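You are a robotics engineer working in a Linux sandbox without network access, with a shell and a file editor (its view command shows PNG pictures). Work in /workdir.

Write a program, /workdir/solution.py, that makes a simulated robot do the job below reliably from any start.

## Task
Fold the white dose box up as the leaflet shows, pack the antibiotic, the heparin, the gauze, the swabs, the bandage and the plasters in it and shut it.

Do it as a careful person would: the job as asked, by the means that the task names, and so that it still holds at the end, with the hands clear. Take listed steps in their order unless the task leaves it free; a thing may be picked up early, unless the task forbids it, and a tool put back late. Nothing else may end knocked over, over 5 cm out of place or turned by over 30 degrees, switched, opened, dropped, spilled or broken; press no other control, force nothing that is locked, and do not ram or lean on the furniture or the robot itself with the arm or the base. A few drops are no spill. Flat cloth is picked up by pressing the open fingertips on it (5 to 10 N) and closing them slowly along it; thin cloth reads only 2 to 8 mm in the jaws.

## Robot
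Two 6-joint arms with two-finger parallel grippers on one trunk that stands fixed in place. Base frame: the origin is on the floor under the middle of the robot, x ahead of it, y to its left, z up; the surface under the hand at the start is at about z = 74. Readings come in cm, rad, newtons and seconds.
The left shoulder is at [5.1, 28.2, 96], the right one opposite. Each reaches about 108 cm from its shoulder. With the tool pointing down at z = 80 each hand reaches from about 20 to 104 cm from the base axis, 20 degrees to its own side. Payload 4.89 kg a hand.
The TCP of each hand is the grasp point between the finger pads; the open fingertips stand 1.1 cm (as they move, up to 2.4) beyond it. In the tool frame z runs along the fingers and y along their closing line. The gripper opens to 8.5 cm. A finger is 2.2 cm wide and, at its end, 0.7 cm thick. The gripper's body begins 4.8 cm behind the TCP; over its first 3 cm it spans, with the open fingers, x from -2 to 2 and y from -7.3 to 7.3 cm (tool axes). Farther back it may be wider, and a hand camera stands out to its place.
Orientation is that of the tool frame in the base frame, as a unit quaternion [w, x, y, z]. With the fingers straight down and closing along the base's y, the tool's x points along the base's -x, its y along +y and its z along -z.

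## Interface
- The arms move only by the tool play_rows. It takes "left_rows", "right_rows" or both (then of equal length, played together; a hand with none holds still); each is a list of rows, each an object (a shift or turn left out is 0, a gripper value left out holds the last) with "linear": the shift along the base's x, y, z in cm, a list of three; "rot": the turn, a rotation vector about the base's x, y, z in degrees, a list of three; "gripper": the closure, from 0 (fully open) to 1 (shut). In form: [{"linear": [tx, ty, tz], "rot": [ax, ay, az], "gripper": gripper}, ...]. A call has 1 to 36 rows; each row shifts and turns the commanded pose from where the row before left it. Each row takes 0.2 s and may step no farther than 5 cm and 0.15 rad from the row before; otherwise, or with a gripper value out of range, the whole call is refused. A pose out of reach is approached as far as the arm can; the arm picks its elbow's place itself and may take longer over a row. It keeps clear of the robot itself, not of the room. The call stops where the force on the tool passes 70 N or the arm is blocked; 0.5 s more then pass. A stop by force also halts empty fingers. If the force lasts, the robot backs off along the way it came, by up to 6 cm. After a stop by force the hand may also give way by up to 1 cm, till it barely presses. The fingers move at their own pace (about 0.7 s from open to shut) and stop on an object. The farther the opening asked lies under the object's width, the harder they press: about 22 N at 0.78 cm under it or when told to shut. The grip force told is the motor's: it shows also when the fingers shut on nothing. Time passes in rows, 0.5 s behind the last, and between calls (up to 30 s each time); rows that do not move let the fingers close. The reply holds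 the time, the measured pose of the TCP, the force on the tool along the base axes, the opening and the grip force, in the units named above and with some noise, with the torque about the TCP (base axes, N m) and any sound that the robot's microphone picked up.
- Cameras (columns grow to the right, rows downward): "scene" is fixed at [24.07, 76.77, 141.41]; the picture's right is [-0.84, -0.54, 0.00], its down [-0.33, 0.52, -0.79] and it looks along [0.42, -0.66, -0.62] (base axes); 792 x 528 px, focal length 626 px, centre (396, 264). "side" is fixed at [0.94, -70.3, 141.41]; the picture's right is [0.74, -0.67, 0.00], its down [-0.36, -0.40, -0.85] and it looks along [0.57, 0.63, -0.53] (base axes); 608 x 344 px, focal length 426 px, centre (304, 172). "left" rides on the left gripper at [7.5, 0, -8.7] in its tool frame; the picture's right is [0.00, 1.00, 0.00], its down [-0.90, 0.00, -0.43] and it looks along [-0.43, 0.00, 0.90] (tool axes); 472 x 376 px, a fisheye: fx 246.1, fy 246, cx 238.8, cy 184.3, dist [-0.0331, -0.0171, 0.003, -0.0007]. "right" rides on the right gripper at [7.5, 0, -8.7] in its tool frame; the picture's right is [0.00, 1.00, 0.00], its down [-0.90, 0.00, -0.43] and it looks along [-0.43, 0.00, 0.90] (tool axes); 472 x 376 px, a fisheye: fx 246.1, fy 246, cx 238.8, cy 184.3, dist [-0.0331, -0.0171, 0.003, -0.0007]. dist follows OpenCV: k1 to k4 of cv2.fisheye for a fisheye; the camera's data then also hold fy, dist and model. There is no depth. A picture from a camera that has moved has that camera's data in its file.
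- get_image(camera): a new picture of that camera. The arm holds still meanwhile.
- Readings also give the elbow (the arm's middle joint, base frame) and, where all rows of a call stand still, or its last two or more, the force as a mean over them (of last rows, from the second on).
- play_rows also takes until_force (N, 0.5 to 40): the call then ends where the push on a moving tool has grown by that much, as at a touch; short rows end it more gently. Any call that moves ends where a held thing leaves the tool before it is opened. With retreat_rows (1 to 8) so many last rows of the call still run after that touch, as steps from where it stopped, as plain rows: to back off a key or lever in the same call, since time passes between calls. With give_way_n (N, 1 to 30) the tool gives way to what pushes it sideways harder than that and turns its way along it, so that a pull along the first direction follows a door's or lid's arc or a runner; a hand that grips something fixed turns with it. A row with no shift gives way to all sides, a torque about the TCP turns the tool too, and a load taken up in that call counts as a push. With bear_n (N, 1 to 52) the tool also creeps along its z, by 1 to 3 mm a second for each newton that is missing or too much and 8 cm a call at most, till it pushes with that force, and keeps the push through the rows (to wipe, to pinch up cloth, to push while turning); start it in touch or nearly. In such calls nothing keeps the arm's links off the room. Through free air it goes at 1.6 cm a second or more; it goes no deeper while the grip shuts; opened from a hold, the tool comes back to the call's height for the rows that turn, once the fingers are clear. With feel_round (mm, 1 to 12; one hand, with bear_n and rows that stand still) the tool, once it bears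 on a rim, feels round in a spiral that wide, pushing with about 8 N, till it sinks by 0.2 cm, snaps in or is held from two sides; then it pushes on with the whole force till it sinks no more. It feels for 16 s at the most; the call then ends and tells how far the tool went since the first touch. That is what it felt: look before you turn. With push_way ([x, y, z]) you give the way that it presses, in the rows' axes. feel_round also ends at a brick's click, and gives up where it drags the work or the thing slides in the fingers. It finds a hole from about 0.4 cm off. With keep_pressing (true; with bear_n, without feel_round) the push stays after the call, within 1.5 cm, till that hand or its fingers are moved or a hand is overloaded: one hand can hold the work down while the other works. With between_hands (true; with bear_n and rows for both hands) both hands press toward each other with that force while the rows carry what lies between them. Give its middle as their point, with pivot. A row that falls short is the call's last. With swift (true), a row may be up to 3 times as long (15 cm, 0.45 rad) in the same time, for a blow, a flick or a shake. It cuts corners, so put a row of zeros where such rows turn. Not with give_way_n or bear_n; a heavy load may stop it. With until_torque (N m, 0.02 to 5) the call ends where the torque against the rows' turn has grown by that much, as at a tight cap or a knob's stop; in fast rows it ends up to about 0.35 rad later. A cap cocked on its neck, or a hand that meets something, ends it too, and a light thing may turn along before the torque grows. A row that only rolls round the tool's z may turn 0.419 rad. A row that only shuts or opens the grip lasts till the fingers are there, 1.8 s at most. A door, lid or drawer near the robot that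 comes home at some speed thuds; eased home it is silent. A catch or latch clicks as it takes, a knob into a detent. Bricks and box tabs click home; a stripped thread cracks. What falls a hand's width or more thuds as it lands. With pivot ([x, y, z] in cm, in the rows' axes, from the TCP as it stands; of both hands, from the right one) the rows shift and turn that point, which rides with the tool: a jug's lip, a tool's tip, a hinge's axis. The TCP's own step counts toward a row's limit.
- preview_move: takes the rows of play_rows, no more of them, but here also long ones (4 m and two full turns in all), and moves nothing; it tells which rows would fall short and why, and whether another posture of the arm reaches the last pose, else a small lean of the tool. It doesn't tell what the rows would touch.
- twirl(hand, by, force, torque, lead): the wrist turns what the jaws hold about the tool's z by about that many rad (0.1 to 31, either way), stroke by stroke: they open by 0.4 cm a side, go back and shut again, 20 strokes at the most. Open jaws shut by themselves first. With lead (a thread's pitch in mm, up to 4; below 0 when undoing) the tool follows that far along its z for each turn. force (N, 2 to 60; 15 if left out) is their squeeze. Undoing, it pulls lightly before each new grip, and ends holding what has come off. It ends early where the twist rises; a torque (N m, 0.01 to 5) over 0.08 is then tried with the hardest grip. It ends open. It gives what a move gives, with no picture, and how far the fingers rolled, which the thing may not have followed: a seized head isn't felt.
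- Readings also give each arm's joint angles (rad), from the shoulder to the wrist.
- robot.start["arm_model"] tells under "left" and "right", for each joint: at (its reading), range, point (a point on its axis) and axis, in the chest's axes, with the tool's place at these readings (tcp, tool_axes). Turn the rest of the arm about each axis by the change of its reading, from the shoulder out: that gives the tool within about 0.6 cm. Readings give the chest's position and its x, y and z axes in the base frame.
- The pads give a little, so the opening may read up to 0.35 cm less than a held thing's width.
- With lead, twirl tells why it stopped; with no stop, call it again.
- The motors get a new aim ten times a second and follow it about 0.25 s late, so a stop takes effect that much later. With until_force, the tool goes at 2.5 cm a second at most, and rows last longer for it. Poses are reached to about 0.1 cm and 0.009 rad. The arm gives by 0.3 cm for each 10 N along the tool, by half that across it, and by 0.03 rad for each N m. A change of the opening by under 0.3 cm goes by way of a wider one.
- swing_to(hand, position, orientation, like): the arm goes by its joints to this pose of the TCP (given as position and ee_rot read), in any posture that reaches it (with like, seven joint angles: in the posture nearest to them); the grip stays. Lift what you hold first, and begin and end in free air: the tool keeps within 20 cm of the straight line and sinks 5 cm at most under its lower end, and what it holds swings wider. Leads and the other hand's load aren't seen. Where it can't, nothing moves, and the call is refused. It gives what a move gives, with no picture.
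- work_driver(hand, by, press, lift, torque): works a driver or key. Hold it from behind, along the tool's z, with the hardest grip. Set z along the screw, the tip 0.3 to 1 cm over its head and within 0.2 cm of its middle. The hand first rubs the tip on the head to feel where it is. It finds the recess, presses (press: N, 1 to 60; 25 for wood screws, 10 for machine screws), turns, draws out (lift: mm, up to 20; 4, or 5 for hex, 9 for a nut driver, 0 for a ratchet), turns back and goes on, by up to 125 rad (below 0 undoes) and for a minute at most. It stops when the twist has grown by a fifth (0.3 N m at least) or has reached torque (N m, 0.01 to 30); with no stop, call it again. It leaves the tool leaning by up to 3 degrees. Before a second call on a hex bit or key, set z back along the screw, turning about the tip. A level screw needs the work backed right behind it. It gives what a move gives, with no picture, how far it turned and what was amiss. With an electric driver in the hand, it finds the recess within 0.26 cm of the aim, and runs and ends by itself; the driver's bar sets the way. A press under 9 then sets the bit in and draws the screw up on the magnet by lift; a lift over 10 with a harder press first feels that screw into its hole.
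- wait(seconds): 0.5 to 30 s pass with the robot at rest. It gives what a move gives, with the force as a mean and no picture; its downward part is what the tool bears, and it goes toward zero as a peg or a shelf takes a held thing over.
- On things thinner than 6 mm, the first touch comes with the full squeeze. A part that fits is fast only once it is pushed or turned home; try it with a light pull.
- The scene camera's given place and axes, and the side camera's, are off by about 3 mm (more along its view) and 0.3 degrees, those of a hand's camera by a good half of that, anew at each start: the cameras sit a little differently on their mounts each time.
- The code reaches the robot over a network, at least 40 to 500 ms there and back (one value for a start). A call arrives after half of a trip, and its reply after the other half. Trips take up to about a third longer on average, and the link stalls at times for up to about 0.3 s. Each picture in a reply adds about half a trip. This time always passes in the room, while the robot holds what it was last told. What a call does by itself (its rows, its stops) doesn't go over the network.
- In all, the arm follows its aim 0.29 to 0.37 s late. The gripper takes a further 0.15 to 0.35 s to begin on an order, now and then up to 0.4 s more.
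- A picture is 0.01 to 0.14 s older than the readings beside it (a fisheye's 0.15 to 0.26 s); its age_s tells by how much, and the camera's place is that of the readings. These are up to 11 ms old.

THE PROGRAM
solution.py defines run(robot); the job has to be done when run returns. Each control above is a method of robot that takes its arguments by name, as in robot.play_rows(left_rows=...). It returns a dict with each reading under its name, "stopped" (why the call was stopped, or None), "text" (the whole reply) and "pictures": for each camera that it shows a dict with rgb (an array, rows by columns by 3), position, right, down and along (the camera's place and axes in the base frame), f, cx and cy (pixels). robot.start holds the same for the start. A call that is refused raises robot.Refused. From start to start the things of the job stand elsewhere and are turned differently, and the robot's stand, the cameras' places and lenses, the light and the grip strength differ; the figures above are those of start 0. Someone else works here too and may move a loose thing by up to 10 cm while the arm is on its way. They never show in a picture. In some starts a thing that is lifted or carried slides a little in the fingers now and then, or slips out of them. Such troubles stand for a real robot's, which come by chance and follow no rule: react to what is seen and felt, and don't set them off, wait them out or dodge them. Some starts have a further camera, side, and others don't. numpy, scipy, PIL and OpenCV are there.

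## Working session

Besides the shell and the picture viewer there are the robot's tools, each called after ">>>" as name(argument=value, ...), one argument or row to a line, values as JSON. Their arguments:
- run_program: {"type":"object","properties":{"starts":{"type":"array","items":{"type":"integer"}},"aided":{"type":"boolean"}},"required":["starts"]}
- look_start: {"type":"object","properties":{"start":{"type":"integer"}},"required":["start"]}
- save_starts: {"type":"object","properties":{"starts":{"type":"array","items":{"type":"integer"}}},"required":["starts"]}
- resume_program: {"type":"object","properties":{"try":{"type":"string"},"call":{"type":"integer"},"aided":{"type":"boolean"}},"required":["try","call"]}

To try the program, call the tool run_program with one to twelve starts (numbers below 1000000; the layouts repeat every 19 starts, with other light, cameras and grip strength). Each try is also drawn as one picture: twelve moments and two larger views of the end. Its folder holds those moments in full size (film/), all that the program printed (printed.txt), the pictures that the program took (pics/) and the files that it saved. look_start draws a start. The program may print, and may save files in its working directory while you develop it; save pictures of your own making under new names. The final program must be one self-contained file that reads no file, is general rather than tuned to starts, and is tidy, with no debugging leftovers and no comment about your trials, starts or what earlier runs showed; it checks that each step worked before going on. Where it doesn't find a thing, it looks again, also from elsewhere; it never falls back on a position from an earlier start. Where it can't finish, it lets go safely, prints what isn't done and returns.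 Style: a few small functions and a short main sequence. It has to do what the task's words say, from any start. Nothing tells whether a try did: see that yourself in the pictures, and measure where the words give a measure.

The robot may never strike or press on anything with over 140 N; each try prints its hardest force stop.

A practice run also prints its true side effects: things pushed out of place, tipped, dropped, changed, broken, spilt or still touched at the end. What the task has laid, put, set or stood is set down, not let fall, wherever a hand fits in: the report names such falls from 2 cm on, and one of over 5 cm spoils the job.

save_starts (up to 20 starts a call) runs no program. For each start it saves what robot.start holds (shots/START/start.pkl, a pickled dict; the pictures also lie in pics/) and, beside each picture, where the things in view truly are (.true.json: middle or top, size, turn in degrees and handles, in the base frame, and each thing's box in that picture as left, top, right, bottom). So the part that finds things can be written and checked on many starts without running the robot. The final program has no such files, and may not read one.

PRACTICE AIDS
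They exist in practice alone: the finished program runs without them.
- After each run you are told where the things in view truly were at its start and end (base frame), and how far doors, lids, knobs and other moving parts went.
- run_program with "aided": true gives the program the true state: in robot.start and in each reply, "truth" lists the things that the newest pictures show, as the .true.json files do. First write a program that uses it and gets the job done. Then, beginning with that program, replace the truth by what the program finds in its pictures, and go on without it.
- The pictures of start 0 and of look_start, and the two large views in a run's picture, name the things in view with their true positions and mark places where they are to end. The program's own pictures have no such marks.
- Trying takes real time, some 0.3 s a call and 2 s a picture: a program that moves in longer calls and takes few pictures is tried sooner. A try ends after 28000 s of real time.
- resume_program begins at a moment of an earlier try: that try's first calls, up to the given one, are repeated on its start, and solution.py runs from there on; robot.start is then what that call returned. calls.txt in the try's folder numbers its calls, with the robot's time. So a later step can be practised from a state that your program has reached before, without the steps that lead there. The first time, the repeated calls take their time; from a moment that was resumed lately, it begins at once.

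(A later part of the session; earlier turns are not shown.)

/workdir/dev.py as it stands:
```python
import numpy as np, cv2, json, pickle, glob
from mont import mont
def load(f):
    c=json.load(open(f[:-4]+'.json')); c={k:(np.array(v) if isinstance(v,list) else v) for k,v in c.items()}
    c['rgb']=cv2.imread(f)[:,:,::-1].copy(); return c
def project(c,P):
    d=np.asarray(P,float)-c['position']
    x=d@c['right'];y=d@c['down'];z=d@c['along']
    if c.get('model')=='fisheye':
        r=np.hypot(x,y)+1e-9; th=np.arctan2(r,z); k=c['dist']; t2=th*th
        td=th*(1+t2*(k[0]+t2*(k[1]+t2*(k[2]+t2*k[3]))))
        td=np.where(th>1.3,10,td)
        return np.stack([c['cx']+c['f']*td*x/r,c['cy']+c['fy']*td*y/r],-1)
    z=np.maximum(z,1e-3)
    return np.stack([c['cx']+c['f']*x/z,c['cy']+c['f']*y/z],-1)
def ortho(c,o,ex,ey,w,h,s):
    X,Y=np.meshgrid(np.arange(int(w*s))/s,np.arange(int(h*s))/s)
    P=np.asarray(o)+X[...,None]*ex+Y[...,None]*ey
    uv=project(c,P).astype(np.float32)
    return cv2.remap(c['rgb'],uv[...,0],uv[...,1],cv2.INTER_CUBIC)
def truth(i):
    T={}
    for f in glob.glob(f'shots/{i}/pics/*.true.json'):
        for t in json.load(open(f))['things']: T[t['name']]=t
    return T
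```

```bash
cd /workdir && cat src/e_fold.py src/f_pack.py src/z_dev.py build.sh L.sh vw.py
```

```text
# ---------------------------------------------------------------- folding

def lowest_corner(turn):
    """From the middle of the fingers' end to its lowest corner or edge."""
    axes = turn.apply([U, V])
    return -(np.clip(axes[:, 2] / 0.2, -1, 1) * PAD) @ axes


def touching(point, normal, turn):
    """The pose in which the leading corner of the fingers' end lies on a face at this point."""
    axes = turn.apply([U, V])
    return point + (np.clip(axes @ normal / 0.3, -1, 1) * PAD) @ axes, turn


def pin(bot, hand, v, turn=UPRIGHT, u=0, force=50):
    """Hold the box down with shut fingers that lean out of the other hand's way."""
    lean = rx(-35 * HANDS[hand]) * turn
    if bot.tip(hand)[2] > 5:
        bot.move(hand, [(vec(u, v, 12), lean)], 1)
    bot.move(hand, [(vec(u, v, 0.9), lean)], 1)
    bot.hold_down(hand, force)
    if abs(bot.tip(hand)[2] - 0.7) > 0.9:
        raise Failed('the box cannot be held down')


def pry(bot, hand, edge, out, length, turn, rock, angle, force):
    """Lift a flat panel's edge by friction, rocking the fingertip under it. True if it stays on the finger."""
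    twist = np.cross(rock, out)[2]

    def pose(point, lean=6, yaw=3):
        tilt = rz(yaw * twist) * Rot.from_rotvec(np.cross(rock, UP) * lean, degrees=True)
        return point + tilt.apply(out * PAD[0] + rock * PAD[1]), tilt * turn

    beside = edge + out * 0.7 + UP * 0.4
    arc = [beside - out * length * (1 - cs(a)[0]) + UP * (length * cs(a)[1] + (0.2 if a < 11 else 0.5))
           for a in (3.3, 6.5, 9.5, *np.arange(13.5, angle, 4))]
    bot.move(hand, [pose(beside + UP * height) for height in (7.6, 1.6, 0)], 1)
    bot.bear(hand, 5, -UP, 5)
    if bot.force(hand)[2] < 2 and bot.tip(hand)[2] < -0.2:
        bot.move(hand, [pose(beside - UP * bot.tip(hand)[2])])
        bot.aim[hand] = bot.path(hand, [pose(beside)], 4, bot.box)[-1]
    bot.bear(hand, force, -out, 9)
    bot.move(hand, [pose(point) for point in arc[:3]] + [pose(arc[2], -28)] + [pose(point, -28, -3) for point in arc[2:]])
    bot.sync(hand, 0.02)
    return bot.force(hand) @ out > 1.5


def crease(bot, hand, hinge, out, length, turn, rock, most, hold, refind):
    """Raise a flat panel and bend it so far past upright that it springs back to about upright."""
    lean = Rot.from_rotvec(np.cross(rock, UP) * -28, degrees=True) * turn
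    radius = length - 1.3
    for force in (16, 18, 20, 22, 20, 18):
        if pry(bot, hand, hinge + out * length, out, length, turn, rock, 47, force):
            axis = hinge + UP * CARD / 2
            rising = [(axis + out * (length * cs(a)[0] + PAD[0]) + UP * (radius - lower), lean)
                      for a, lower in ((62, 0.3), (72, 0.2), (81, 0.1), (90, 0))]
            over = [touching(axis + radius * (out * c + UP * s) + CARD / 2 * (out * s - UP * c), out * s - UP * c, lean)
                    for c, s in map(cs, np.linspace(100, most, 9))]
            bot.move(hand, rising + over, step=1.5)
            bot.wait(hold)
            bent = np.linalg.norm(bot.force(hand)) > 1.5
            bot.move(hand, over[::-3] + [(axis + out * 3.5 + UP * height, lean) for height in (radius, 9)])
            bot.sync(hand)
            if bent:
                return
        else:
            bot.move(hand, [(bot.tip(hand) + UP * 3 + out, lean)])
            bot.sync(hand)
        refind()
    raise Failed('a panel does not come up')


def fold_sides(bot):
    bot.park('left')
    pin(bot, 'right', -1)
    for side in (1, -1):
        locate(bot, 'left', END_MARKS, 4)
        crease(bot, 'left', vec(side * 11.15, 1, 0), U * side, 5.35, UPRIGHT, V, 148, 5,
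               lambda: locate(bot, 'left', END_MARKS, 4))


def fold_ear(bot, hand, side):
    """Sweep an ear round with one open finger, then pinch it against its side wall to set the crease."""
    end, wide, narrow = HANDS[hand], 5.0, 1.9
    turn, corner = rx(-15 * end) * rz(-90 * end), vec(side * 11.15, end * 9.35, 0)
    sweep = [corner + vec(side * (wide / 2 + 0.35 - 4 * cs(a)[1]), end * 4 * cs(a)[0], np.interp(a, (-45, 100), (2, 3)))
             for a in np.linspace(-45, 135, 14)]
    pinched = corner + vec(side * (CARD - narrow) / 2, -end * 3.8, 3)
    bot.move(hand, [(point, turn) for point in (sweep[0] + UP * 8, sweep[0], *sweep)], closure(wide))
    bot.move(hand, [(point, turn) for point in (*np.linspace(sweep[-1], pinched, 7)[1:], *[pinched] * 5)],
             [closure(opening) for opening in np.linspace(wide, narrow, 7)[1:]])
    bot.move(hand, [(pinched + UP * 4, turn), (pinched + UP * 8, turn)], step=2)


def fold_front_ears(bot):
    bot.rise('right', 3)
    pin(bot, 'right', -5, force=45)
    locate(bot, 'left', END_MARKS, 4)
    for side in (-1, 1):
        fold_ear(bot, 'left', side)


def on_front(wall, top, inner, along):
    """The point so far along the inner wall, for these angles of the front's three creases."""
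    links = ((5.3, wall), (0.7, wall + top), (along, wall + top + inner))
    return vec(0, 9.65, CARD / 2) + sum(length * vec(0, *cs(angle)) for length, angle in links)


def behind_front(wall, over):
    """The pose that pushes the front wall, at this angle, just under its top."""
    return vec(0, 9.65, CARD / 2) + 5.95 * vec(0, *cs(wall)) + rx(-20).apply((0, 1.25, -over)), rx(-20) * rz(-90)


def curl_inner_wall(bot):
    """Pry the inner wall up and bend it past upright while the front wall still lies flat."""
    def at_edge(top, inner, lean, over):
        turn = rx(lean) * rz(-90)
        return on_front(0, top, inner, 5.2) + turn.apply((-0.9 - 0.15 * cs(top + inner - lean)[1], 0, -over)), turn

    keys = np.array([(3, 22, 10, 1.2), (12, 45, 20, 1.3), (15, 75, 32, 1.8), (17, 103, 34, 2.4)])
    curl = [at_edge(*key) for a, b in zip(keys, keys[1:]) for key in np.linspace(a, b, 4)[:3]] + [at_edge(*keys[-1])] * 5
    for force in (16, 17, 18, 20, 22, 18):
        locate(bot, 'left', END_MARKS, 4)
        if pry(bot, 'left', V * 20.85, V, 5.3, rz(-90), -U, 54, force):
            bot.move('left', [(vec(0, 22, 4), rz(-90)), (vec(0, 22.5, 1.5), rz(-90))], step=1.5)
            bot.sync('left')
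            bot.move('left', [(curl[0][0] + V * 1.2, curl[0][1])] + curl, step=1.5)
            bent = bot.force('left')[1] > 1
            bot.move('left', [(vec(0, 18.5, 4), rx(15) * rz(-90)), (vec(0, 20.5, 5), rz(-90)),
                              (vec(0, 20, 8), rx(-10) * rz(-60))], step=2)
            bot.sync('left')
            if bent:
                return
        else:
            bot.move('left', [(bot.tip('left') + UP * 2 + V * 3, rz(-90))])
            bot.sync('left')
    raise Failed('the inner wall does not come up')


def raise_front_wall(bot):
    """Lift the front wall by the inner wall to break its crease, then push it upright from behind."""
    def holding(wall, inner, along=2.0):
        return on_front(wall, 5, inner, along), rx(wall + inner - 85)

    bot.move('left', [holding(0, 57, 8), holding(0, 57)], closure(3.5), step=2)
    bot.move('left', [holding(0, 57)] * 3, 1)
    if not 0.1 < bot.opening('left') < 0.7:
        raise Failed('the inner wall is not in the fingers')
    bot.move('left', [holding(wall, 57 - wall / 5) for wall in (7, 14, 21, 28, 35, 42, 49, 55, 55, 55)]
             + [holding(wall, 55) for wall in (45, 37, 30)], step=2)
    bot.move('left', [holding(30, 55)] * 4 + [holding(30, 55, 7)], closure(3.5), step=2)
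    bot.sync('left')
    turn = behind_front(30, 1)[1]
    bot.move('left', [(vec(0, 20, 10), turn), (vec(0, 17.5, 1.5), turn)], 1, step=2)
    bot.move('left', [behind_front(wall, np.interp(wall, (70, 88), (1, 0.6))) for wall in (30, 40, 50, 60, 70, 80, 88, 88)], step=1)


def roll_inner_wall(bot):
    """Roll the inner wall in over the ears, push it against the front wall and hold it there."""
    def pressing(wall, top, inner, along, lean):
        turn = rx(lean) * rz(-90)
        across, normal = turn.apply(-U), vec(0, cs(wall + top + inner)[1], -cs(wall + top + inner)[0])
        return on_front(wall, top, inner, along) - 0.05 * normal + PAD[0] * across * np.clip(normal @ across / 0.15, -1, 1), turn

    bot.move('left', [pressing(*key) for key in ((88, 8, 55, 0, -20), (88, 8, 57, 0.6, -10), (88, 8, 58, 1.4, 0),
                                                 (88, 9, 60, 2.6, 5), (88, 10, 64, 4.1, 10))], step=1)
    bot.move('left', [pressing(*key) for key in ((88, 12, 75, 4.1, 10), (88, 13, 85, 4.1, 10), (89, 16, 92, 3.6, 10),
                                                 (89, 22, 98, 3.2, 10))], until_force=25)
    for force in (10, 16, 24, 24, 30, 30):
        bot.bear('left', force, vec(0, 0.3, -0.95), 12)
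        if bot.tip('left')[2] < 1.7:
            break
    else:
        raise Failed('the inner wall does not pass the ears')
    bot.bear('left', 12, V, 8, UP * (1.4 - bot.tip('left')[2]))
    bot.bear('left', 18, V, 8)
    bot.bear('left', 16, V, 5, UP * (0.9 - bot.tip('left')[2]))
    bot.hold_down('left', 25)


def seat_tabs(bot):
    """Press on the wall's top with the free hand till the tabs click into their slots."""
    turn, bot.sounds = rx(10) * ry(-45), ''
    bot.rise('right', 12)
    locate(bot, 'right', LID_MARKS, -24)
    for v, forces in ((8.9, (8, 16, 26, 36, 44)), (8.6, (16, 30, 44)), (9.2, (16, 30, 44))):
        top = vec(-9.5, v, 6.1) - lowest_corner(turn)
        way = [(vec(-13, 0, 10), turn), (top + vec(-4, 0, 2), turn), (top + vec(-1, 0, 1.2), turn), (top + UP * 0.5, turn)]
        bot.move('right', way, 1)
        for force in forces:
            bot.bear('right', force, -UP, 7)
            if bot.sounds.count('click') >= 2:
                break
        bot.sync('right')
        bot.move('right', way[-2::-1])
        bot.sync('right')
        if bot.sounds.count('click') >= 2:
            return
    raise Failed('the tabs do not click into their slots')


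def fold_front(bot):
    curl_inner_wall(bot)
    raise_front_wall(bot)
    roll_inner_wall(bot)
    seat_tabs(bot)
    bot.move('right', [(vec(0, -22, 16), UPRIGHT)])
    bot.move('left', [(bot.tip('left') + vec(0, -0.5, 1), bot.turn('left')), (bot.tip('left') + vec(0, -2, 12), rz(-90))])
    bot.sync('left')


def fold_back_ears(bot):
    locate(bot, 'left', RIM_MARKS, 0)
    pin(bot, 'left', 2, rz(90), force=45)
    locate(bot, 'right', LID_MARKS, -24)
    for side in (-1, 1):
        fold_ear(bot, 'right', side)


def crease_lid(bot):
    """Turn up the lid's wings and flap while the lid can still be held on the table."""
    bot.move('right', [(vec(6, -36, 14), rx(15))])
    bot.rise('left', 14)
    pin(bot, 'left', -26)
    for side in (1, -1):
        locate(bot, 'right', LID_MARKS, -35, 26)
        crease(bot, 'right', vec(side * 10.75, -26, 0), U * side, 4.55, UPRIGHT, -V, 172, 3,
               lambda: locate(bot, 'right', LID_MARKS, -35, 26))
        bot.move('right', [(vec(side * 12, -36, 12), rx(28))])
    bot.rise('left', 3)
    pin(bot, 'left', -19)
    flap_marks = edge_marks(FLAP_EDGE)
    locate(bot, 'right', flap_marks, -35, 26)
    crease(bot, 'right', V * -33.25, -V, 4.75, rz(90), -U, 155, 3, lambda: locate(bot, 'right', flap_marks, -35, 26))


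def towards_lid(angle):
    return vec(0, -cs(angle)[0], cs(angle)[1])


def hold_front(bot):
    """Find the box, then hold it by its front wall, where the finger also guides the flap."""
    locate(bot, 'left', RIM_MARKS, 0)
    turn = rx(-15) * rz(-90)
    bot.move('left', [(vec(4, 9.5, 12), turn), (vec(4, 9.5, 6.5), turn)], 1)
    bot.hold_down('left', 18)
    if abs(bot.tip('left')[2] - 5.9) > 0.9:
        raise Failed('the front wall does not stand')


def raise_back_wall(bot):
    """Swing the lid up by its near wing till the back wall stands; let go, they stay half way up."""
    def holding(angle):
        along, wing = towards_lid(angle), towards_lid(angle + 90)
        z, x = -cs(50)[0] * wing - cs(50)[1] * along, cs(50)[1] * wing - cs(50)[0] * along
        return vec(-10.75, -9.65, CARD / 2) + 15 * along + 2 * wing, Rot.from_matrix(np.c_[x, np.cross(z, x), z]) * DOWN.inv()

    bot.rise('right', 12)
    bot.rise('left', 14)
    hold_front(bot)
    point, turn = holding(0)
    bot.move('right', [(vec(-12, -34, 12), rx(15)), (point + vec(0, -3, 7), turn), (point, turn)], closure(3), step=3)
    bot.move('right', [(point, turn)] * 3, 1)
    if not 0.1 < bot.opening('right') < 0.7:
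        raise Failed('the wing is not in the fingers')
    bot.move('right', [holding(angle) for angle in np.linspace(0, 93, 22)], step=2)
    bot.wait(2)
    bot.move('right', [holding(angle) for angle in np.linspace(93, 45, 9)], step=2)
    point, turn = holding(45)
    bot.move('right', [(point, turn)] * 4 + [(point + vec(-3, 3, 5), turn), (point + vec(-4, 0, 12), turn)], closure(4), step=2)
    bot.sync('right')
    bot.park('right')


# ---------------------------------------------------------------- packing and shutting

def put_in(bot, name):
    """Carry one pack over the wall and set it down in its place. True if it stayed in the fingers."""
    hand = pick(bot, name)
    u, v, yaw = PACKS[name][2]
    place, start = bot.box.moved(u, v, -yaw * HANDS[hand]), bot.packs[name]
    height = 7.5 if hand == 'left' else 21
    bot.move(hand, [(vec(start.x, start.y, 7.5), rz(start.yaw)),
                    (vec(min(start.x, bot.box.x + 6), start.y, height), rz(start.yaw))], step=3, frame=Frame())
    if holds(bot, hand, name):
        bot.move(hand, [(UP * height, UPRIGHT)], step=3, frame=place)
    return holds(bot, hand, name) and set_down(bot, hand, name, place, CARD)


def lies_in_box(bot, view, name):
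    place = pack_in([view], Grid.around(bot.box, 16, 0.1), name, 3.5)
    return bool(place) and np.all(np.abs(bot.box.to_local(place.origin)[:2]) < (9, 7))


def pack_box(bot):
    bot.rise('left', 14)
    for name in PACKS:
        for _ in range(4):
            hand = hand_for(bot.packs[name])
            if hand == 'right' and bot.tip('left')[1] < 25:
                bot.park('left')
            if name == next(iter(PACKS)):
                locate(bot, hand, RIM_MARKS, 0)
            done = put_in(bot, name)
            bot.rise(hand, 22)
            if lies_in_box(bot, locate(bot, hand, RIM_MARKS, 0, 34), name) and done:
                bot.packed.append(name)
                break
            find_packs(bot, [name])
        else:
            raise Failed(f'the {name} does not get into the box')


def behind_lid(wall, lid, along, lean):
    """The pose that pushes on the lid's outside, for these angles of the back wall and the lid."""
    normal = towards_lid(wall + lid - 90)
    point = vec(0, -9.65, CARD / 2) + 5.3 * towards_lid(wall) + along * towards_lid(wall + lid)
    return touching(point + CARD / 2 * normal, normal, rx(lean))


def shut_lid(bot):
    bot.park('right')
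    hold_front(bot)
    bot.move('right', [(vec(0, -40, 12), rx(50)), (behind_lid(25, 0, 15, 62)[0] - V * 4, rx(62))], 1)
    bot.move('right', [behind_lid(wall, 0, np.interp(wall, (25, 70), (15, 12)), np.interp(wall, (25, 90), (62, 55)))
                       for wall in np.linspace(25, 91, 14)]
             + [behind_lid(90, lid, 12, np.interp(lid, (0, 60), (55, 40))) for lid in np.linspace(0, 34, 6)], step=2)
    for lid in (41, 48, 56, 64, 72, 78, 84):
        bot.move('right', [behind_lid(90, lid, 12, 40)] * 2, step=2)
        if np.linalg.norm(bot.force('right')) > 15:
            raise Failed('the lid jams')
    bot.park('left')
    bot.move('right', [behind_lid(90, 90, 12, 40)])
    for force in (6, 12):
        bot.bear('right', force, -UP, 10)
    bot.wait(8)
    bot.sync('right')
    bot.rise('right', 14)
    bot.move('right', [(vec(0, 6.5, 14), UPRIGHT), (vec(0, 6.5, 9), UPRIGHT)])
    bot.move('right', [(vec(0, 6.5, 5), UPRIGHT)], step=0.4, until_force=2.5)
    shut = 5.1 < bot.tip('right')[2] < 6.2
    bot.park('right')
    if not shut:
        raise Failed('the lid does not stay shut')


# ---------------------------------------------------------------- the job

STEPS = [
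    ('make room', make_room),
    ('fold the sides up', fold_sides),
    ('fold the front ears in', fold_front_ears),
    ('fold the front wall and roll it in', fold_front),
    ('fold the back ears in', fold_back_ears),
    ('crease the wings and the flap', crease_lid),
    ('fold the back wall up', raise_back_wall),
    ('pack the box', pack_box),
    ('shut the lid', shut_lid),
]


def let_go(bot):
    """Set down whatever a hand holds, then take both hands up and away."""
    for hand in HANDS:
        bot.sync(hand)
        if bot.opening(hand) > 1.5 and bot.state[hand + '_grasp_force'] > 5:
            bot.move(hand, [(vec(*bot.tip(hand)[:2], 0), bot.turn(hand))], until_force=4)
        if bot.opening(hand) > 0.1:
            release(bot, hand, bot.opening(hand) + 1.5)
        bot.rise(hand, 22)


def run(robot):
    bot = Bot(robot)
    for index, (_, step) in enumerate(STEPS):
        try:
            step(bot)
        except (Failed, robot.Refused) as reason:
            let_go(bot)
            print(f'Stopped: {reason}. Not done: {"; ".join(what for what, _ in STEPS[index:])}.')
            return
    print('The box is folded, packed and shut.')


# ======================= DEV HOOKS (not in the final program)
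import sys, time, pickle, traceback, linecache
np.set_printoptions(precision=2, suppress=True, linewidth=250)
_LOG = open('log.txt', 'w')
def log(*a): print(*a, file=_LOG, flush=True)
_SKIP = {'call', 'move', 'move_hands', 'bear', 'hold_down', 'rise', 'wait', 'look', 'view', '_call', '_view', '_tag', '<listcomp>', '<dictcomp>', '<lambda>', '_fit', '_locate'}
def _tag():
    f = sys._getframe(1); last = ''
    while f.f_code.co_name in _SKIP:
        if f.f_code.co_name in ('bear', 'hold_down', 'rise', 'wait', 'look'): last = '.' + f.f_code.co_name
        f = f.f_back
    return f'{f.f_code.co_name}:{f.f_lineno}{last}'
_S = {'truth': {}, 'n': 0, 'bot': None, 'new': {}}
def _note(r):
    T = {t['name'].replace('white dose box', '').strip(): t for t in (r.get('truth') or [])}
    _S['truth'].update(T); _S['new'] = T
def _true_frame():
    T = _S['new']
    if '' not in T: return None
    b = T['']; F = Frame(b['centre'][0], b['centre'][1], b['yaw'] % 360 - 180); num = 0; den = 30.
    for k, m in (('inner wall', 0), ('wall top', 0), ('lid flap', 0), ('lid', 0), ('front wall', 0), ('back wall', 0), ('left side', 1), ('right side', 1)):
        if k in T:
            q = F.to_local(T[k]['pivot'])
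            if m == 0: num += -q[0] * q[1]; den += q[1] ** 2
            else: num += q[0] * q[1]; den += q[0] ** 2
    return Frame(F.x, F.y, F.yaw + np.clip(np.degrees(num / den), -.5, .5))
def _angles():
    return ' '.join(f"{''.join(w[0] for w in k.split()) if ' ' in k else k}{t['now']:.0f}" for k, t in _S['new'].items() if 'now' in t and abs(t['now']) > 1)
def _err(F):
    T = _true_frame()
    return '' if T is None else 'err(%.2f %.2f %.1f)' % (*T.to_local(F.origin)[:2], F.yaw - T.yaw)
_call0, _view0, _fit0, _locate0, _pack0 = Bot.call, Bot.view, fit_frame, locate, pack_in
def _call(s, control, **a):
    _call0(s, control, **a); L = s.state; _note(L); _S['n'] += 1
    hs = [h for h in HANDS if h + '_rows' in a] or list(HANDS)
    extra = [l for l in L['text'].split('\n') if not l.startswith(('t:', 'stops so', 'left_', 'right_', 'chest', 'left joints', 'right joints', 'taken'))]
    extra = ' '.join(extra).replace('the force on the tool changed by as much as was asked; the commanded pose now lies on the row', 'F').replace("'s line, as far along as the tool got", '')[:170]
    f1 = lambda v: '(' + ' '.join('%.1f' % x for x in v) + ')'
    f2 = lambda v: '(' + ' '.join('%.2f' % x for x in v) + ')'
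    log(f"#{_S['n']} {L['t']} {_tag()}{a.get('bear_n', '')}", ' '.join(f"{h[0]}{f2(s.tip(h))} F{f1(s.force(h))} o{L[h + '_opening']:.2f}" for h in hs), '|', _err(s.box), _angles(), '!! ' + extra if extra.strip() else '')
def _view(s, hand):
    r = s.robot.get_image(camera=hand); _S['n'] += 1; _note(r)
    v = View(hand, r['pictures'][hand], s.gains.get(hand), s.mounts[hand]); s.gains[hand] = v.gains
    T = _true_frame()
    pickle.dump(dict(hand=hand, pic=r['pictures'][hand], gains=v.gains, mount=s.mounts[hand], box=(s.box.x, s.box.y, s.box.yaw), true=T and (T.x, T.y, T.yaw), truth=_S['new'], tag=_tag(), caller=[f.name for f in traceback.extract_stack()[-6:-1]],
                     packs={k: (p.x, p.y, p.yaw) for k, p in s.packs.items()}), open(f"view_{_S['n']:04d}.pkl", 'wb'))
    return v
def _fit(views, frame, marks):
    F, q = _fit0(views, frame, marks)
    log(f"   fit #{_S['n']} {_tag()} ({F.x:.1f} {F.y:.1f} {F.yaw:.1f}) q{q:.2f} {_err(F)} {_angles()}")
    T = _true_frame()
    if DEV.get('truth') and T and marks is not FLAT_MARKS and (q < 0.45 or np.abs(T.to_local(F.origin)).max() > 0.3 or abs(F.yaw - T.yaw) > 1):
        log('   TRUTH USED'); return T, 1.0
    return F, q
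def _pack(views, grid, name, slack):
    p = _pack0(views, grid, name, slack); t = _S['truth'].get(name)
    if grid.cell < 0.2 or not p:
        log(f"   pack #{_S['n']} {name}", p and '(%.1f %.1f %.0f)' % (p.x, p.y, p.yaw), p and t and 'err(%.2f %.2f %.0f)' % (p.x - t['centre'][0], p.y - t['centre'][1], wrap(p.yaw - t['yaw'])))
    return p
Bot.call, Bot.view, fit_frame, pack_in = _call, _view, _fit, _pack
_run0 = run
def run(robot):
    _note(robot.start)
    first, last = DEV.get('first', 0), DEV.get('last', 99)
    def wrapped(what, step):
        def go(bot):
            _S['bot'] = bot
            if first and not bot.packs:
                bot.box = _true_frame() or Frame(*DEV['box'])
                bot.packs = {k: Frame(*t['centre'][:2], wrap(t['yaw'])) for k, t in _S['truth'].items() if k in PACKS}
                DEV.get('setup', lambda b: None)(bot)
            log('==', what, '#%d' % _S['n'], {h: m.round(3).tolist() for h, m in bot.mounts.items()} if 'sides' in what else '')
            try: step(bot)
            except Failed as e: log('FAILED', e); raise
            except Exception: log('CRASH', traceback.format_exc()); raise
        return what, go
    STEPS[:] = [wrapped(*s) for s in STEPS[first:last]]
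    _run0(robot)
    log('END', {k: (t['centre'], t.get('tilt')) for k, t in _S['truth'].items() if k in PACKS}, ' '.join(f"{k}:{t['now']:.0f}" for k, t in _S['truth'].items() if 'now' in t))
#!/bin/bash
# build.sh final | build.sh "<python that sets DEV>"
cd /workdir
cat src/a_head.py src/b_see.py src/c_bot.py src/d_room.py src/e_fold.py src/f_pack.py > prog.py
if [ "$1" = final ]; then cp prog.py solution.py; else cat prog.py src/z_dev.py > solution.py; echo "$1" >> solution.py; fi
python3 -m py_compile solution.py && wc -l prog.py
#!/bin/bash
# L.sh run start pattern : grep the log
grep -E "$3" /workdir/runs/$1_start$2/log.txt | cut -c1-${4:-200}
import pickle,glob,sys
exec(open('/workdir/prog.py').read())
from mont import mont
def V_(run,start,n):
    d=pickle.load(open(f'/workdir/runs/{run}_start{start}/view_{n:04d}.pkl','rb')); v=View(d['hand'],d['pic'],d['gains'],d['mount']); v.d=d; v.n=n; return v
def allv(run,start): return [V_(run,start,int(f[-8:-4])) for f in sorted(glob.glob(f'/workdir/runs/{run}_start{start}/view_*.pkl'))]
def bgr(a): return np.ascontiguousarray(np.clip(a,0,255).astype(np.uint8)[:,:,::-1])
if __name__=='__main__':
    vs=[V_(sys.argv[1],*map(int,a.split(':'))) for a in sys.argv[4:]]
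    mont([bgr(v.rgb) for v in vs],'/workdir/v/a.png',int(sys.argv[2]),float(sys.argv[3]),sys.argv[4:])
```

```bash
cd /workdir && ls runs | tail -8 && ls runs/043_start16 | head -20 && for s in 6 0 5 9 14 16; do echo "--- $s"; ./L.sh 043 $s "FAILED|CRASH|==" 160; done; cat t4.py; cat t3.py | head -40; nproc
```

```text
041_start6
042_start6
043_start0
043_start14
043_start16
043_start5
043_start6
043_start9
calls.txt
film
film.png
log.txt
pics
printed.txt
solution.py
view_0002.pkl
view_0003.pkl
view_0005.pkl
view_0006.pkl
view_0008.pkl
view_0009.pkl
view_0011.pkl
view_0012.pkl
view_0014.pkl
view_0015.pkl
view_0017.pkl
view_0018.pkl
view_0020.pkl
--- 6
== make room #0 
FAILED the blank does not come to lie clear
--- 0
== make room #0 
FAILED the blank does not come to lie clear
--- 5
== make room #0 
FAILED the blank does not come to lie clear
--- 9
== make room #0 
FAILED the blank does not come to lie clear
--- 14
== make room #0 
FAILED not to be seen: gauze
--- 16
== make room #0 
== fold the sides up #75 {'left': [0.215, 0.126, 0.028, -0.001, 0.003, -0.001], 'right': [0.058, 0.067, 0.066, 0.0, -0.0, 0.0]}
== fold the front ears in #98 
== fold the front wall and roll it in #110 
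FAILED the tabs do not click into their slots
from vw import *
from dev import truth
ims=[];lab=[]
for s,n,name in ((14,3,'gauze'),(14,24,'gauze'),(14,7,'swabs'),(14,4,'swabs'),(5,19,'plasters'),(5,22,'plasters'),(5,25,'plasters'),(5,28,'plasters')):
    try: v=V_('043',s,n)
    except Exception: print('no',s,n); continue
    T=truth(s)[name]; F=Frame(*T['centre'][:2],T['yaw']); g=Grid.around(F,7,0.07)
    c=v.colours(g.points(PACKS[name][1][2])); ims.append(bgr(c)); lab.append(f'{s}:{n}')
    L,W,H=PACKS[name][1]; P=F.to_base([[(0,sg*(W/2-0.35),H) for sg in(1,-1)]]); h=cv2.cvtColor(v.colours(P),cv2.COLOR_RGB2HSV)[0]
    print(s,n,name,h.round(2).tolist(),'table',np.median(cv2.cvtColor(c,cv2.COLOR_RGB2HSV).reshape(-1,3),axis=0).round(2),v.gains.round(2))
mont(ims,'v/a.png',8,1,lab)
from vw import *
from dev import truth
ims=[]
for s in (0,5,9,14,16,6):
    vs=[v for v in allv('043',s) if 'find_blank' in v.d['caller']][4:8]
    class B: pass
    b=B(); b.box=Frame(*vs[0].d['box']); T=truth(s); b.packs={k:Frame(*T[k]['centre'][:2],T[k]['yaw']) for k in PACKS}
    mos=np.zeros((*ROOM.x.shape,3),np.float32)
    for v in vs:
        c=v.colours(ROOM.points(0)); w=whiteness(v,ROOM,0)
        m=(w<0)|((w>0)&(mos.sum(2)==0)); mos[m]=c[m]
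    im=bgr(mos); t=obstacles(b,vs); 
    cont,_=cv2.findContours(t.astype(np.uint8),cv2.RETR_LIST,cv2.CHAIN_APPROX_NONE); cv2.drawContours(im,cont,-1,(0,0,255),1)
    ims.append(im[::-1,::-1].copy())
mont(ims,'v/a.png',3,1.7,['0','5','9','14','16','6'])
2
```

```bash
cd /workdir && ./L.sh 043 16 "." 190 | tail -62
```

```text
#100 165.2 pin:705 r(-0.28 -4.93 0.60) F(-0.5 0.8 0.4) o0.03 | err(-0.17 1.20 -0.1) rs81 ls83 lbe-5 
#101 167.5 pin:706.hold_down45 r(-0.19 -4.95 0.39) F(-13.8 -1.4 44.4) o0.03 | err(-0.17 1.20 -0.2) rs81 ls83 lbe-5 
#102 168.7 locate:410.rise l(-14.56 0.89 11.99) F(0.3 0.2 -0.2) o0.00 | err(-0.17 1.20 -0.1) rs81 ls83 lbe-5 
#103 171.0 locate:412.look l(7.66 3.84 19.08) F(-0.2 0.5 -0.5) o0.00 | err(-0.17 1.20 -0.2) rs81 ls83 lbe-5 lfe-5 
   fit #104 locate:413 (70.1 4.6 1.5) q0.55 err(0.03 -0.09 -0.0) rs81 ls83 lbe-5 lfe-5
#105 177.6 fold_ear:774 l(-11.00 6.52 3.03) F(-0.5 0.0 0.5) o5.05 | err(0.03 -0.09 -0.1) rfe141 rs81 ls83 lbe-5 
#106 181.2 fold_ear:775 l(-10.23 5.54 3.07) F(-2.4 0.3 0.2) o1.88 | err(0.03 -0.09 -0.1) rfe162 rs93 ls83 lbe-5 
#107 183.5 fold_ear:777 l(-10.19 5.45 11.20) F(-0.3 -0.2 0.0) o1.99 | err(0.03 -0.09 -0.2) rfe90 rs81 ls83 lbe-5 
#108 188.8 fold_ear:774 l(11.23 6.58 2.96) F(-0.2 1.2 0.6) o5.04 | err(0.03 -0.09 -0.0) lfe144 ls81 rs81 lbe-5 
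#109 192.4 fold_ear:775 l(10.48 5.51 3.15) F(0.6 -0.2 -0.2) o1.78 | err(0.03 -0.09 -0.0) lfe163 ls89 rs81 lbe-5 
#110 194.6 fold_ear:777 l(10.38 5.61 11.27) F(-1.2 0.0 0.0) o1.90 | err(-0.07 -0.08 -0.0) lfe90 rs81 ls83 lbe-5 rfe90 
== fold the front wall and roll it in #110 
#111 195.7 locate:410.rise l(10.40 5.67 12.27) F(-0.7 -0.3 0.2) o1.90 | err(-0.07 -0.08 -0.0) lfe90 rs81 ls83 lbe-5 rfe90 
#112 199.3 locate:412.look l(7.54 3.82 18.89) F(0.1 -0.5 0.5) o0.00 | err(-0.07 -0.08 -0.0) rs81 ls83 lbe-5 rfe90 lfe90 
   fit #113 locate:413 (70.2 4.6 1.6) q0.55 err(0.04 -0.07 0.1) rs81 ls83 lbe-5 rfe90 lfe90
#114 203.3 pry:722 l(-0.32 22.54 0.58) F(0.3 -0.3 0.1) o0.00 | err(0.04 -0.07 -0.1) rs81 ls83 lbe-5 
#115 205.0 pry:723.bear5 l(-0.32 22.59 0.04) F(-1.0 -0.5 5.4) o0.00 | err(0.04 -0.07 -0.1) rs81 ls83 lbe-5 
#116 207.6 pry:727.bear16 l(-0.31 21.89 0.02) F(-2.1 15.3 9.1) o0.00 | err(0.04 -0.07 -0.1) rs81 ls83 lbe-5 
#117 212.3 pry:728 l(-0.32 19.57 4.43) F(2.8 10.6 9.2) o0.00 | err(-0.06 0.14 -0.1) iw38 wt18 rs81 ls83 rfe90 
#118 214.3 curl_inner_wall:810 l(0.07 22.27 1.33) F(0.3 0.5 -0.1) o0.00 | err(-0.06 0.14 -0.1) iw15 wt5 rs81 ls83 lbe-5 
#119 218.2 curl_inner_wall:812 l(-0.09 15.15 3.54) F(0.3 2.0 2.5) o0.00 | err(-0.06 0.14 -0.1) iw108 wt13 rfe90 lfe90 rs81 ls83 
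#120 220.8 curl_inner_wall:814 l(-0.06 20.04 7.99) F(0.0 0.1 -0.4) o0.00 | err(-0.06 0.14 -0.1) iw55 wt6 rs81 ls83 lbe-5 
#121 223.7 raise_front_wall:830 l(-0.14 16.51 2.15) F(0.2 -0.1 0.3) o3.46 | err(-0.06 0.14 -0.2) iw55 wt6 rfe90 lfe90 rs81 ls83 
#122 225.7 raise_front_wall:831 l(-0.07 16.52 2.18) F(0.0 0.4 -0.5) o0.28 | err(-0.06 0.14 -0.2) iw55 wt6 fw1 rfe90 lfe90 rs81 ls83 
#123 229.0 raise_front_wall:834 l(-0.08 14.71 5.30) F(-1.3 0.8 0.3) o0.28 | err(-0.06 0.04 -0.1) iw55 wt6 fw30 rfe90 lfe90 rs81 ls83 
#124 231.6 raise_front_wall:836 l(0.07 14.78 10.22) F(0.5 0.4 -0.4) o3.48 | err(-0.06 0.04 -0.1) iw54 wt6 fw23 rs81 ls83 lfe90 
#125 235.8 raise_front_wall:839 l(-0.20 17.37 1.50) F(0.8 0.6 -0.5) o0.02 | err(-0.06 0.04 -0.2) iw54 wt6 fw23 rfe90 rs81 lfe90 ls83 
#126 239.3 raise_front_wall:840 l(-0.10 10.97 5.19) F(-1.0 2.9 -2.3) o0.02 | err(-0.06 0.04 -0.2) wt6 iw54 fw88 rfe90 lfe90 rs81 ls83 
#127 241.9 roll_inner_wall:850 l(-0.11 6.92 7.58) F(0.2 1.4 1.9) o0.02 | err(-0.06 0.04 -0.1) iw72 wt8 fw85 rfe90 lfe90 rs81 ls83 
#128 244.2 roll_inner_wall:852 l(0.10 5.49 4.69) F(1.7 -0.7 9.3) o0.02 | err(-0.06 0.04 -0.2) iw102 wt13 fw91 lfe91 rfe91 rs81 ls83 
#129 247.3 roll_inner_wall:855.bear10 l(0.07 5.64 4.24) F(0.7 -0.6 9.2) o0.02 | err(-0.06 0.04 -0.2) iw109 wt15 fw91 lfe91 rfe91 rs83 ls83 
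#130 250.5 roll_inner_wall:855.bear16 l(0.10 5.83 3.44) F(0.2 -3.9 11.4) o0.02 | err(-0.06 0.04 -0.2) iw115 wt22 fw90 lfe90 rfe90 rs84 ls84 
#131 253.7 roll_inner_wall:855.bear24 l(0.04 6.31 1.26) F(0.8 -6.0 6.7) o0.02 | err(-0.06 0.04 -0.1) iw118 fw90 wt43 rfe90 lfe90 rs87 ls87 
#132 256.0 roll_inner_wall:860.bear12 l(-0.04 7.16 0.90) F(-0.4 -5.6 -2.1) o0.02 | err(-0.06 0.04 -0.1) iw123 fw90 wt48 rfe90 lfe90 rs87 ls87 
#133 258.4 roll_inner_wall:861.bear18 l(-0.07 7.84 0.76) F(1.8 -15.7 -5.7) o0.02 | err(-0.06 -0.06 -0.2) iw122 fw91 wt57 rfe90 lfe90 rs88 ls88 
#134 260.1 roll_inner_wall:862.bear16 l(-0.13 7.94 0.80) F(2.1 -15.5 -8.5) o0.02 | err(-0.06 -0.06 -0.4) iw121 fw91 wt58 rfe90 lfe90 rs88 ls88 
#135 262.5 roll_inner_wall:863.hold_down25 l(-0.03 7.95 0.41) F(-6.2 -11.0 25.4) o0.02 | err(-0.07 -0.16 -0.4) iw120 fw90 wt59 rfe90 lfe90 rs88 ls88 
#136 264.9 seat_tabs:869.rise r(-0.43 -3.28 9.74) F(-0.5 0.4 -0.1) o0.03 | err(-0.17 -0.26 -0.2) iw120 fw90 wt59 rfe90 lfe90 rs88 ls88 
#137 266.0 locate:410.rise r(-0.36 -3.45 12.00) F(1.3 -0.8 -0.2) o0.03 | err(-0.17 -0.26 -0.2) iw120 fw90 wt59 rfe90 lfe90 rs88 ls88 
#138 268.4 locate:412.look r(7.70 -24.37 19.04) F(0.2 0.5 0.2) o0.03 | err(-0.17 -0.26 -0.2) iw120 fw90 wt59 rfe90 lfe90 rs88 ls88 
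   fit #139 locate:413 (70.5 5.0 1.5) q0.70 err(0.09 0.11 -0.3) iw120 fw90 wt59 rfe90 lfe90 rs88 ls88
#140 272.2 seat_tabs:874 r(-8.73 9.32 7.51) F(-0.7 -1.1 0.4) o0.03 | err(0.09 0.11 -0.2) iw120 fw90 wt59 rfe90 lfe90 rs88 ls88 
#141 274.3 seat_tabs:876.bear8 r(-8.69 9.37 6.55) F(-0.0 2.2 6.5) o0.03 | err(0.09 0.11 -0.2) iw120 fw90 wt59 rfe90 lfe90 rs88 ls88 
#142 276.5 seat_tabs:876.bear16 r(-8.73 9.36 6.47) F(-1.0 0.6 16.8) o0.03 | err(0.09 0.11 -0.2) iw119 fw90 wt60 rfe90 lfe90 rs88 ls88 
#143 278.6 seat_tabs:876.bear26 r(-8.69 9.43 6.43) F(-0.9 -0.5 26.4) o0.03 | err(0.09 0.11 -0.2) iw118 fw90 wt61 rfe90 lfe90 rs88 ls88 
#144 280.8 seat_tabs:876.bear36 r(-8.68 9.50 6.38) F(-2.9 0.8 36.2) o0.03 | err(0.09 0.11 -0.3) iw118 fw90 wt61 rfe90 lfe90 rs88 ls88 
#145 282.9 seat_tabs:876.bear44 r(-8.68 9.71 6.15) F(-0.4 3.6 43.8) o0.03 | err(0.09 0.11 -0.3) iw118 fw90 wt61 rfe90 lfe90 rs88 ls88 
#146 284.7 seat_tabs:880 r(-13.00 -0.30 7.35) F(-0.0 -0.9 -1.0) o0.03 | err(-0.21 0.13 -3.3) iw119 fw90 wt61 rs88 lfe90 rfe90 ls88 
#147 286.6 seat_tabs:874 r(-8.74 8.99 7.69) F(-0.3 -0.1 -0.5) o0.03 | err(-0.21 0.13 -3.1) iw119 fw90 wt61 rfe90 lfe90 rs88 ls88 
#148 288.8 seat_tabs:876.bear16 r(-8.71 9.06 6.41) F(0.6 0.5 14.0) o0.03 | err(-0.21 0.13 -3.0) iw119 fw90 wt61 rfe90 lfe90 rs88 ls88 
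#149 291.0 seat_tabs:876.bear30 r(-8.71 9.33 6.14) F(1.2 5.3 28.7) o0.03 | err(-0.21 0.13 -3.0) iw119 fw90 wt61 rfe90 lfe90 rs88 ls88 
#150 293.1 seat_tabs:876.bear44 r(-8.72 9.36 6.13) F(-0.6 3.6 43.6) o0.03 | err(-0.21 0.03 -3.1) iw118 fw90 wt61 rfe90 lfe90 rs88 ls88 
#151 294.9 seat_tabs:880 r(-12.91 -0.50 7.49) F(0.4 -0.2 0.4) o0.03 | err(-0.41 0.06 -5.6) iw119 fw90 wt61 rs88 lfe90 rfe90 ls88 
#152 296.9 seat_tabs:874 r(-8.78 9.73 7.43) F(0.0 0.2 0.4) o0.03 | err(-0.41 0.06 -5.6) iw119 fw90 wt61 rfe90 lfe90 rs88 ls88 
#153 299.0 seat_tabs:876.bear16 r(-8.77 9.79 5.63) F(-0.4 0.2 16.2) o0.03 | err(-0.41 0.06 -5.7) iw119 fw90 wt61 rfe90 lfe90 rs88 ls88 
#154 301.2 seat_tabs:876.bear30 r(-8.76 9.81 5.62) F(-1.1 -0.3 30.3) o0.03 | err(-0.41 0.06 -5.7) iw119 fw90 wt61 rfe90 lfe90 rs88 ls88 
#155 303.3 seat_tabs:876.bear44 r(-8.75 9.81 5.62) F(-1.8 -2.4 44.7) o0.03 | err(-0.41 0.06 -5.7) iw119 fw90 wt61 rfe90 lfe90 rs88 ls88 
#156 305.1 seat_tabs:880 r(-13.08 -0.13 7.69) F(0.0 0.3 -0.5) o0.03 | err(-0.41 0.06 -5.7) iw119 fw90 wt61 rs88 lfe90 rfe90 ls88 
FAILED the tabs do not click into their slots
#157 307.9 let_go:1055.rise l(-0.42 8.33 21.06) F(0.7 -0.4 0.5) o0.02 | err(-0.44 -3.66 -5.2) rs81 rfe88 iw72 wt33 fw52 lfe88 
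#158 309.5 let_go:1055.rise r(-13.28 -0.28 22.02) F(-0.2 0.0 0.0) o0.03 | err(-0.44 -3.66 -5.2) iw72 wt33 rs81 fw52 rfe88 lfe88 ls83 
END {'antibiotic': ([52.4, 32.4, 75.1], 0), 'heparin': ([66.3, 35.7, 75.0], 0), 'gauze': ([87.0, 37.4, 75.0], 0), 'swabs': ([76.4, -41.2, 75.1], 0), 'bandage': ([62.8, -41.4, 75.2], 0), 'pla
```

```bash
cd /workdir && ls runs/037_start6 && tail -32 runs/037_start6/printed.txt | cut -c1-220; tail -45 runs/037_start6/solution.py
```

```text
calls.txt
film
film.png
log.txt
pic_0159.2_right.pkl
pics
printed.txt
solution.py
    def apex(f,ov):
        return (A(u,9.65,0.15)+5.95*A(0,*cs(f))+rx(-20).apply(A(0,1.25,-ov)),R)
    b.go(h,[(A(u,18.5,4),rx(15)*rz(-90)),(A(u,20.5,5),rz(-90)),(A(u,20,8),rx(-10)*rz(-60))],step=2,tag='back off'); b.sync(h)
    b.go(h,[held(0,57,8),held(0,57)],g=G(3.5),step=2,tag='straddle')
    b.go(h,[held(0,57)]*3,g=1,tag='grip')
    b.go(h,[held(f,57-f*0.2) for f in(7,14,21,28,35,42,49,55,55)],step=2,tag='lift')
    assert b.truth()['front wall']['now']>25
    b.go(h,[held(f,55) for f in(45,37,30)],step=2,tag='lower')
    b.go(h,[held(30,55)]*4+[held(30,55,7)],g=G(3.5),step=2,tag='let go'); b.sync(h)
    b.go(h,[(A(u,20,10),R),(A(u,17.5,1.5),R)],g=1,step=2,tag='behind')
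    b.go(h,[apex(30,1.0),apex(40,1.0),apex(50,1.0)],step=1,tag='apex50')
    b.go(h,[apex(60,1.0),apex(70,1.0),apex(80,0.8),apex(88,0.6),apex(88,0.6)],step=1,tag='apex88')
    assert b.truth()['front wall']['now']>75
def roll(b,u=0):
    h='left'
    b.go(h,[at(*k) for k in[(88,8,55,0,-20),(88,8,57,0.6,-10),(88,8,58,1.4,0),(88,9,60,2.6,5),(88,10,64,4.1,10)]],step=1,tag='out')
    for keys in [[(88,12,75,4.1,10),(88,13,85,4.1,10)],[(89,16,92,3.6,10),(89,22,98,3.2,10)],[(89,30,100,3.3,10),(89,38,102,3.7,12),(89,46,104,4.1,14)],[(89,55,105,4.2,14)],[(89,63,107,4.2,14)]]:
        r=b.go(h,[at(*k) for k in keys],tag='down %s'%(keys[-1],),until_force=25)
        if r['stopped'] or np.linalg.norm(b.force(h))>35: return
    p,R=at(89,63,107,4.2,14)
    for k in (0.4,0.8,1.1,1.4):
        r=b.go(h,[(p+V*k+UP*k*0.2,R)]*2,tag='push',until_force=15)
        if r['stopped'] or 'click' in r['text'] or np.linalg.norm(b.force(h))>20: break
    b.pic('right')
    b.go(h,[(p-V*1.5,R)],tag='back')
    b.go(h,[(p-V*1.5+UP*10,rz(-90))],tag='up')
def bearmove(b,h,n,way,d,rows,tag,still=0,**kw):
    d=b.B.apply(d)/rows
    b.last=b.r.play_rows(**{h+'_rows':[{'linear':[float(x) for x in d]}]*rows+[{}]*still},bear_n=n,push_way=[float(x) for x in b.B.apply(way)],**kw); b.show(tag,[h])
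def low(R):
    """offset of the lowest fingertip corner from the tip centre"""
    x,y=R.apply(U),R.apply(V)
    return -1.1*np.clip(x[2]/0.2,-1,1)*x-0.7*np.clip(y[2]/0.2,-1,1)*y
def run(robot):
    b=Bot(robot); h='left'
    R=ry(-48); p=A(-9.5,8.9,6.1)-low(R)
    b.go('right',[(A(-13,0,10),R),(p+UP*2-U*4,R),(p+UP*1.2-U*1,R),(p+UP*.5,R)],tag='over top')
    assert np.linalg.norm(b.tip('right')-p)<1
    for n in(8,16,26,36):
        bear(b,'right',n,-UP,7,'top%d'%n)
        if 'click' in b.last['text']: log(b.last['text'][-300:])
    b.sync('right'); b.go('right',[(p+UP*1.5-U,R),(p+UP*2-U*4,R),(A(-13,0,10),R),(A(0,-10,10),rx(35))],tag='off')
    b.sync(h); p=b.tip(h)
    b.go(h,[(p-V*0.5+UP,rx(14)*rz(-90)),(p-V*2+UP*10,rz(-90))],tag='up')
    b.pic('right')
```

```bash
cd /workdir && tail -22 runs/037_start6/log.txt | cut -c1-220; for r in 035 036; do echo == $r; tail -14 runs/${r}_start6/log.txt | cut -c1-200; done
```

```text
[145.6 w20] over top r:[-8.75  8.91  7.56] F[0.1 0.6 0.1] o0.0 |  | box [67.0, 8.5, 74.1] -169.0 0 {'iw': 120.2, 'fw': 90.5, 'wt': 59.2, 'rfe': 90.0, 'rs': 87.9, 'ls': 87.9}
[147.6 w23] top8 r:[-8.71  8.87  6.6 ] F[ 0.2 -0.9  8.2] o0.0 |  | box [67.0, 8.5, 74.1] -169.0 0 {'iw': 119.9, 'fw': 90.5, 'wt': 59.5, 'rfe': 90.0, 'rs': 87.9, 'ls': 87.9}
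[149.7 w26] top16 r:[-8.73  8.85  6.53] F[-0.5 -1.2 17.2] o0.0 |  | box [67.0, 8.5, 74.1] -169.0 0 {'iw': 119.1, 'fw': 90.5, 'wt': 60.4, 'rfe': 90.0, 'rs': 88.0, 'ls': 88.0}
[151.7 w29] top26 r:[-8.72  8.85  6.48] F[-2.9 -3.4 24.5] o0.0 |  | box [67.0, 8.5, 74.1] -169.0 0 {'iw': 114.4, 'fw': 90.2, 'wt': 65.4, 'rfe': 89.7, 'rs': 88.1, 'ls': 88.1}
[153.7 w33] top36 r:[-8.72  8.82  6.28] F[-3.6 -4.9 35.9] o0.0 | heard: click, click | box [67.0, 8.6, 74.1] -169.0 0 {'iw': 99.7, 'fw': 89.6, 'wt': 80.7, 'rfe': 89.6, 'rs': 88.8, 'ls': 88.8}
ght_joint angles: [0.829, 0.86, 0.0, 1.717, 3.335, 2.037, 0.457]
right_elbow: [27.67, -17.57, 123.6]
right joints allow a turn about the tool's z of: [2.618, -3.491]
chest position: [-0.1, -0.05, 96.01]
chest axes: [[1.0, 0.0, 0.0013], [0.0, 1.0, 0.0006], [-0.0013, -0.0006, 1.0]]
heard: click, click
[157.0 w39] off r:[-0.02 -9.83  8.33] F[0.5 0.2 0.2] o0.0 |  | box [67.0, 8.6, 74.1] -169.0 0 {'iw': 99.6, 'fw': 89.6, 'wt': 80.8, 'rfe': 89.6, 'ls': 88.8, 'rs': 88.8}
[159.2 w41] up l:[-0.05  6.36  9.35] F[ 0.8 -0.5  0.5] o0.0 |  | box [66.9, 8.8, 74.1] -169.0 0 {'wt': 79.4, 'iw': 99.7, 'fw': 89.6, 'rfe': 89.6, 'rs': 88.8}
== 035
[137.9 w26] down16 l:[0.04 7.89 1.08] F[  0.2 -15.4   9.1] o0.0 |  | box [66.9, 8.4, 74.1] -169.0 0 {'iw': 120.7, 'fw': 90.5, 'wt': 58.8, 'lfe': 90.0, 'rfe': 90.0, 'rs': 87.8, 'ls': 87.8}
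[140.1 w28] press l:[0.03 7.9  0.39] F[-6.6 -9.8 25.9] o0.0 r:[-0.19 -4.92  0.39] F[-0.4  1.  44.2] o0.0 |  | box [66.9, 8.4, 74.1] -169.0 0 {'iw': 120.2, 'fw': 90.5, 'wt': 59.2, 'lfe': 90.0, 'rfe': 9
[142.3 w31] unpin r:[-0.54 -4.86 10.07] F[ 0.6 -0.   0.7] o0.0 |  | box [67.0, 8.5, 74.1] -169.0 0 {'iw': 120.2, 'fw': 90.5, 'wt': 59.2, 'lfe': 90.0, 'rfe': 90.0, 'ls': 87.9, 'rs': 87.9}
[145.0 w36] over top r:[-7.94  6.52 11.13] F[ 0.7 -0.2 -0.4] o0.0 | right hand out of reach, approached as far as the arm can: row 10 (row 10: the arm would meet the other arm; short by 3.4 cm and 0.0
[147.0 w39] top8 r:[-7.96  6.48  8.84] F[-0.6 -0.8  0.6] o0.0 |  | box [67.0, 8.5, 74.1] -169.0 0 {'iw': 120.2, 'fw': 90.5, 'wt': 59.2, 'rfe': 90.0, 'lfe': 90.0, 'rs': 87.9, 'ls': 87.9}
[149.1 w42] top16 r:[-7.93  6.53  4.55] F[ 0.1 -0.  -0.5] o0.0 |  | box [67.0, 8.5, 74.1] -169.0 0 {'iw': 120.2, 'fw': 90.5, 'wt': 59.2, 'rfe': 90.0, 'rs': 87.9, 'lfe': 90.0, 'ls': 87.9}
[151.1 w45] top26 r:[-7.78  6.56  3.52] F[ 3.3 -1.  25.4] o0.0 |  | box [67.0, 8.5, 74.1] -169.0 0 {'iw': 120.2, 'fw': 90.5, 'wt': 59.3, 'rfe': 90.0, 'rs': 87.9, 'lfe': 90.0, 'ls': 87.9}
[153.1 w48] top36 r:[-7.79  6.56  3.51] F[ 1.9 -1.5 36.3] o0.0 |  | box [67.0, 8.5, 74.1] -169.0 0 {'iw': 120.2, 'fw': 90.5, 'wt': 59.3, 'rfe': 90.0, 'rs': 87.9, 'lfe': 90.0, 'ls': 87.9}
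[154.4 w51] off r:[-7.43  9.43  8.37] F[-0.4  0.3  0. ] o0.0 | right hand out of reach, approached as far as the arm can: row 3 (row 3: the arm would meet the other arm; short by 0.9 cm and 0.0 rad) |
[156.6 w53] up l:[0.15 6.49 9.32] F[-0.1  0.7  0.7] o0.0 |  | box [66.3, 11.5, 74.1] -169.0 0 {'rfe': 87.5, 'iw': 72.9, 'rs': 81.3, 'wt': 32.4, 'fw': 52.1, 'lfe': 87.1, 'ls': 84.1}
== 036
[145.4 w15] over top r:[-8.84  9.8   7.64] F[0.  0.7 0.2] o0.0 |  | box [67.0, 8.5, 74.1] -169.0 0 {'iw': 120.2, 'fw': 90.5, 'wt': 59.2, 'rfe': 90.0, 'rs': 87.9, 'ls': 87.9}
[147.4 w17] top8 r:[-8.73  9.74  6.5 ] F[0.3 0.  6.9] o0.0 |  | box [67.0, 8.5, 74.1] -169.0 0 {'iw': 120.1, 'fw': 90.5, 'wt': 59.3, 'rfe': 90.0, 'rs': 87.9, 'ls': 87.9}
[149.5 w19] top16 r:[-8.75  9.8   6.39] F[-0.6  1.4 15.6] o0.0 |  | box [67.0, 8.5, 74.1] -169.0 0 {'iw': 119.9, 'fw': 90.5, 'wt': 59.5, 'rfe': 90.0, 'rs': 88.0, 'ls': 88.0}
[151.5 w22] top26 r:[-8.72  9.91  6.23] F[-0.4  4.8 24.8] o0.0 |  | box [67.0, 8.5, 74.1] -169.0 0 {'iw': 119.5, 'fw': 90.5, 'wt': 60.0, 'rfe': 90.0, 'rs': 88.0, 'ls': 88.0}
[153.5 w26] top36 r:[-8.74 10.    6.18] F[-0.7  4.7 36.7] o0.0 |  | box [67.0, 8.5, 74.1] -169.0 0 {'iw': 118.9, 'fw': 90.5, 'wt': 60.6, 'rfe': 90.0, 'rs': 88.0, 'ls': 88.0}
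[156.6 w31] off r:[  0.   -10.1    8.21] F[-0.1  0.6  0.6] o0.0 |  | box [67.1, 8.6, 74.1] -167.0 0 {'iw': 118.9, 'fw': 90.5, 'wt': 60.6, 'rfe': 90.0, 'ls': 88.0, 'rs': 88.0}
[158.8 w32] up l:[-0.03  6.36  9.33] F[-0.2  1.2 -0.1] o0.0 |  | box [66.5, 11.3, 74.2] -168.0 0 {'iw': 72.9, 'wt': 33.7, 'fw': 52.1, 'rfe': 87.5}
```

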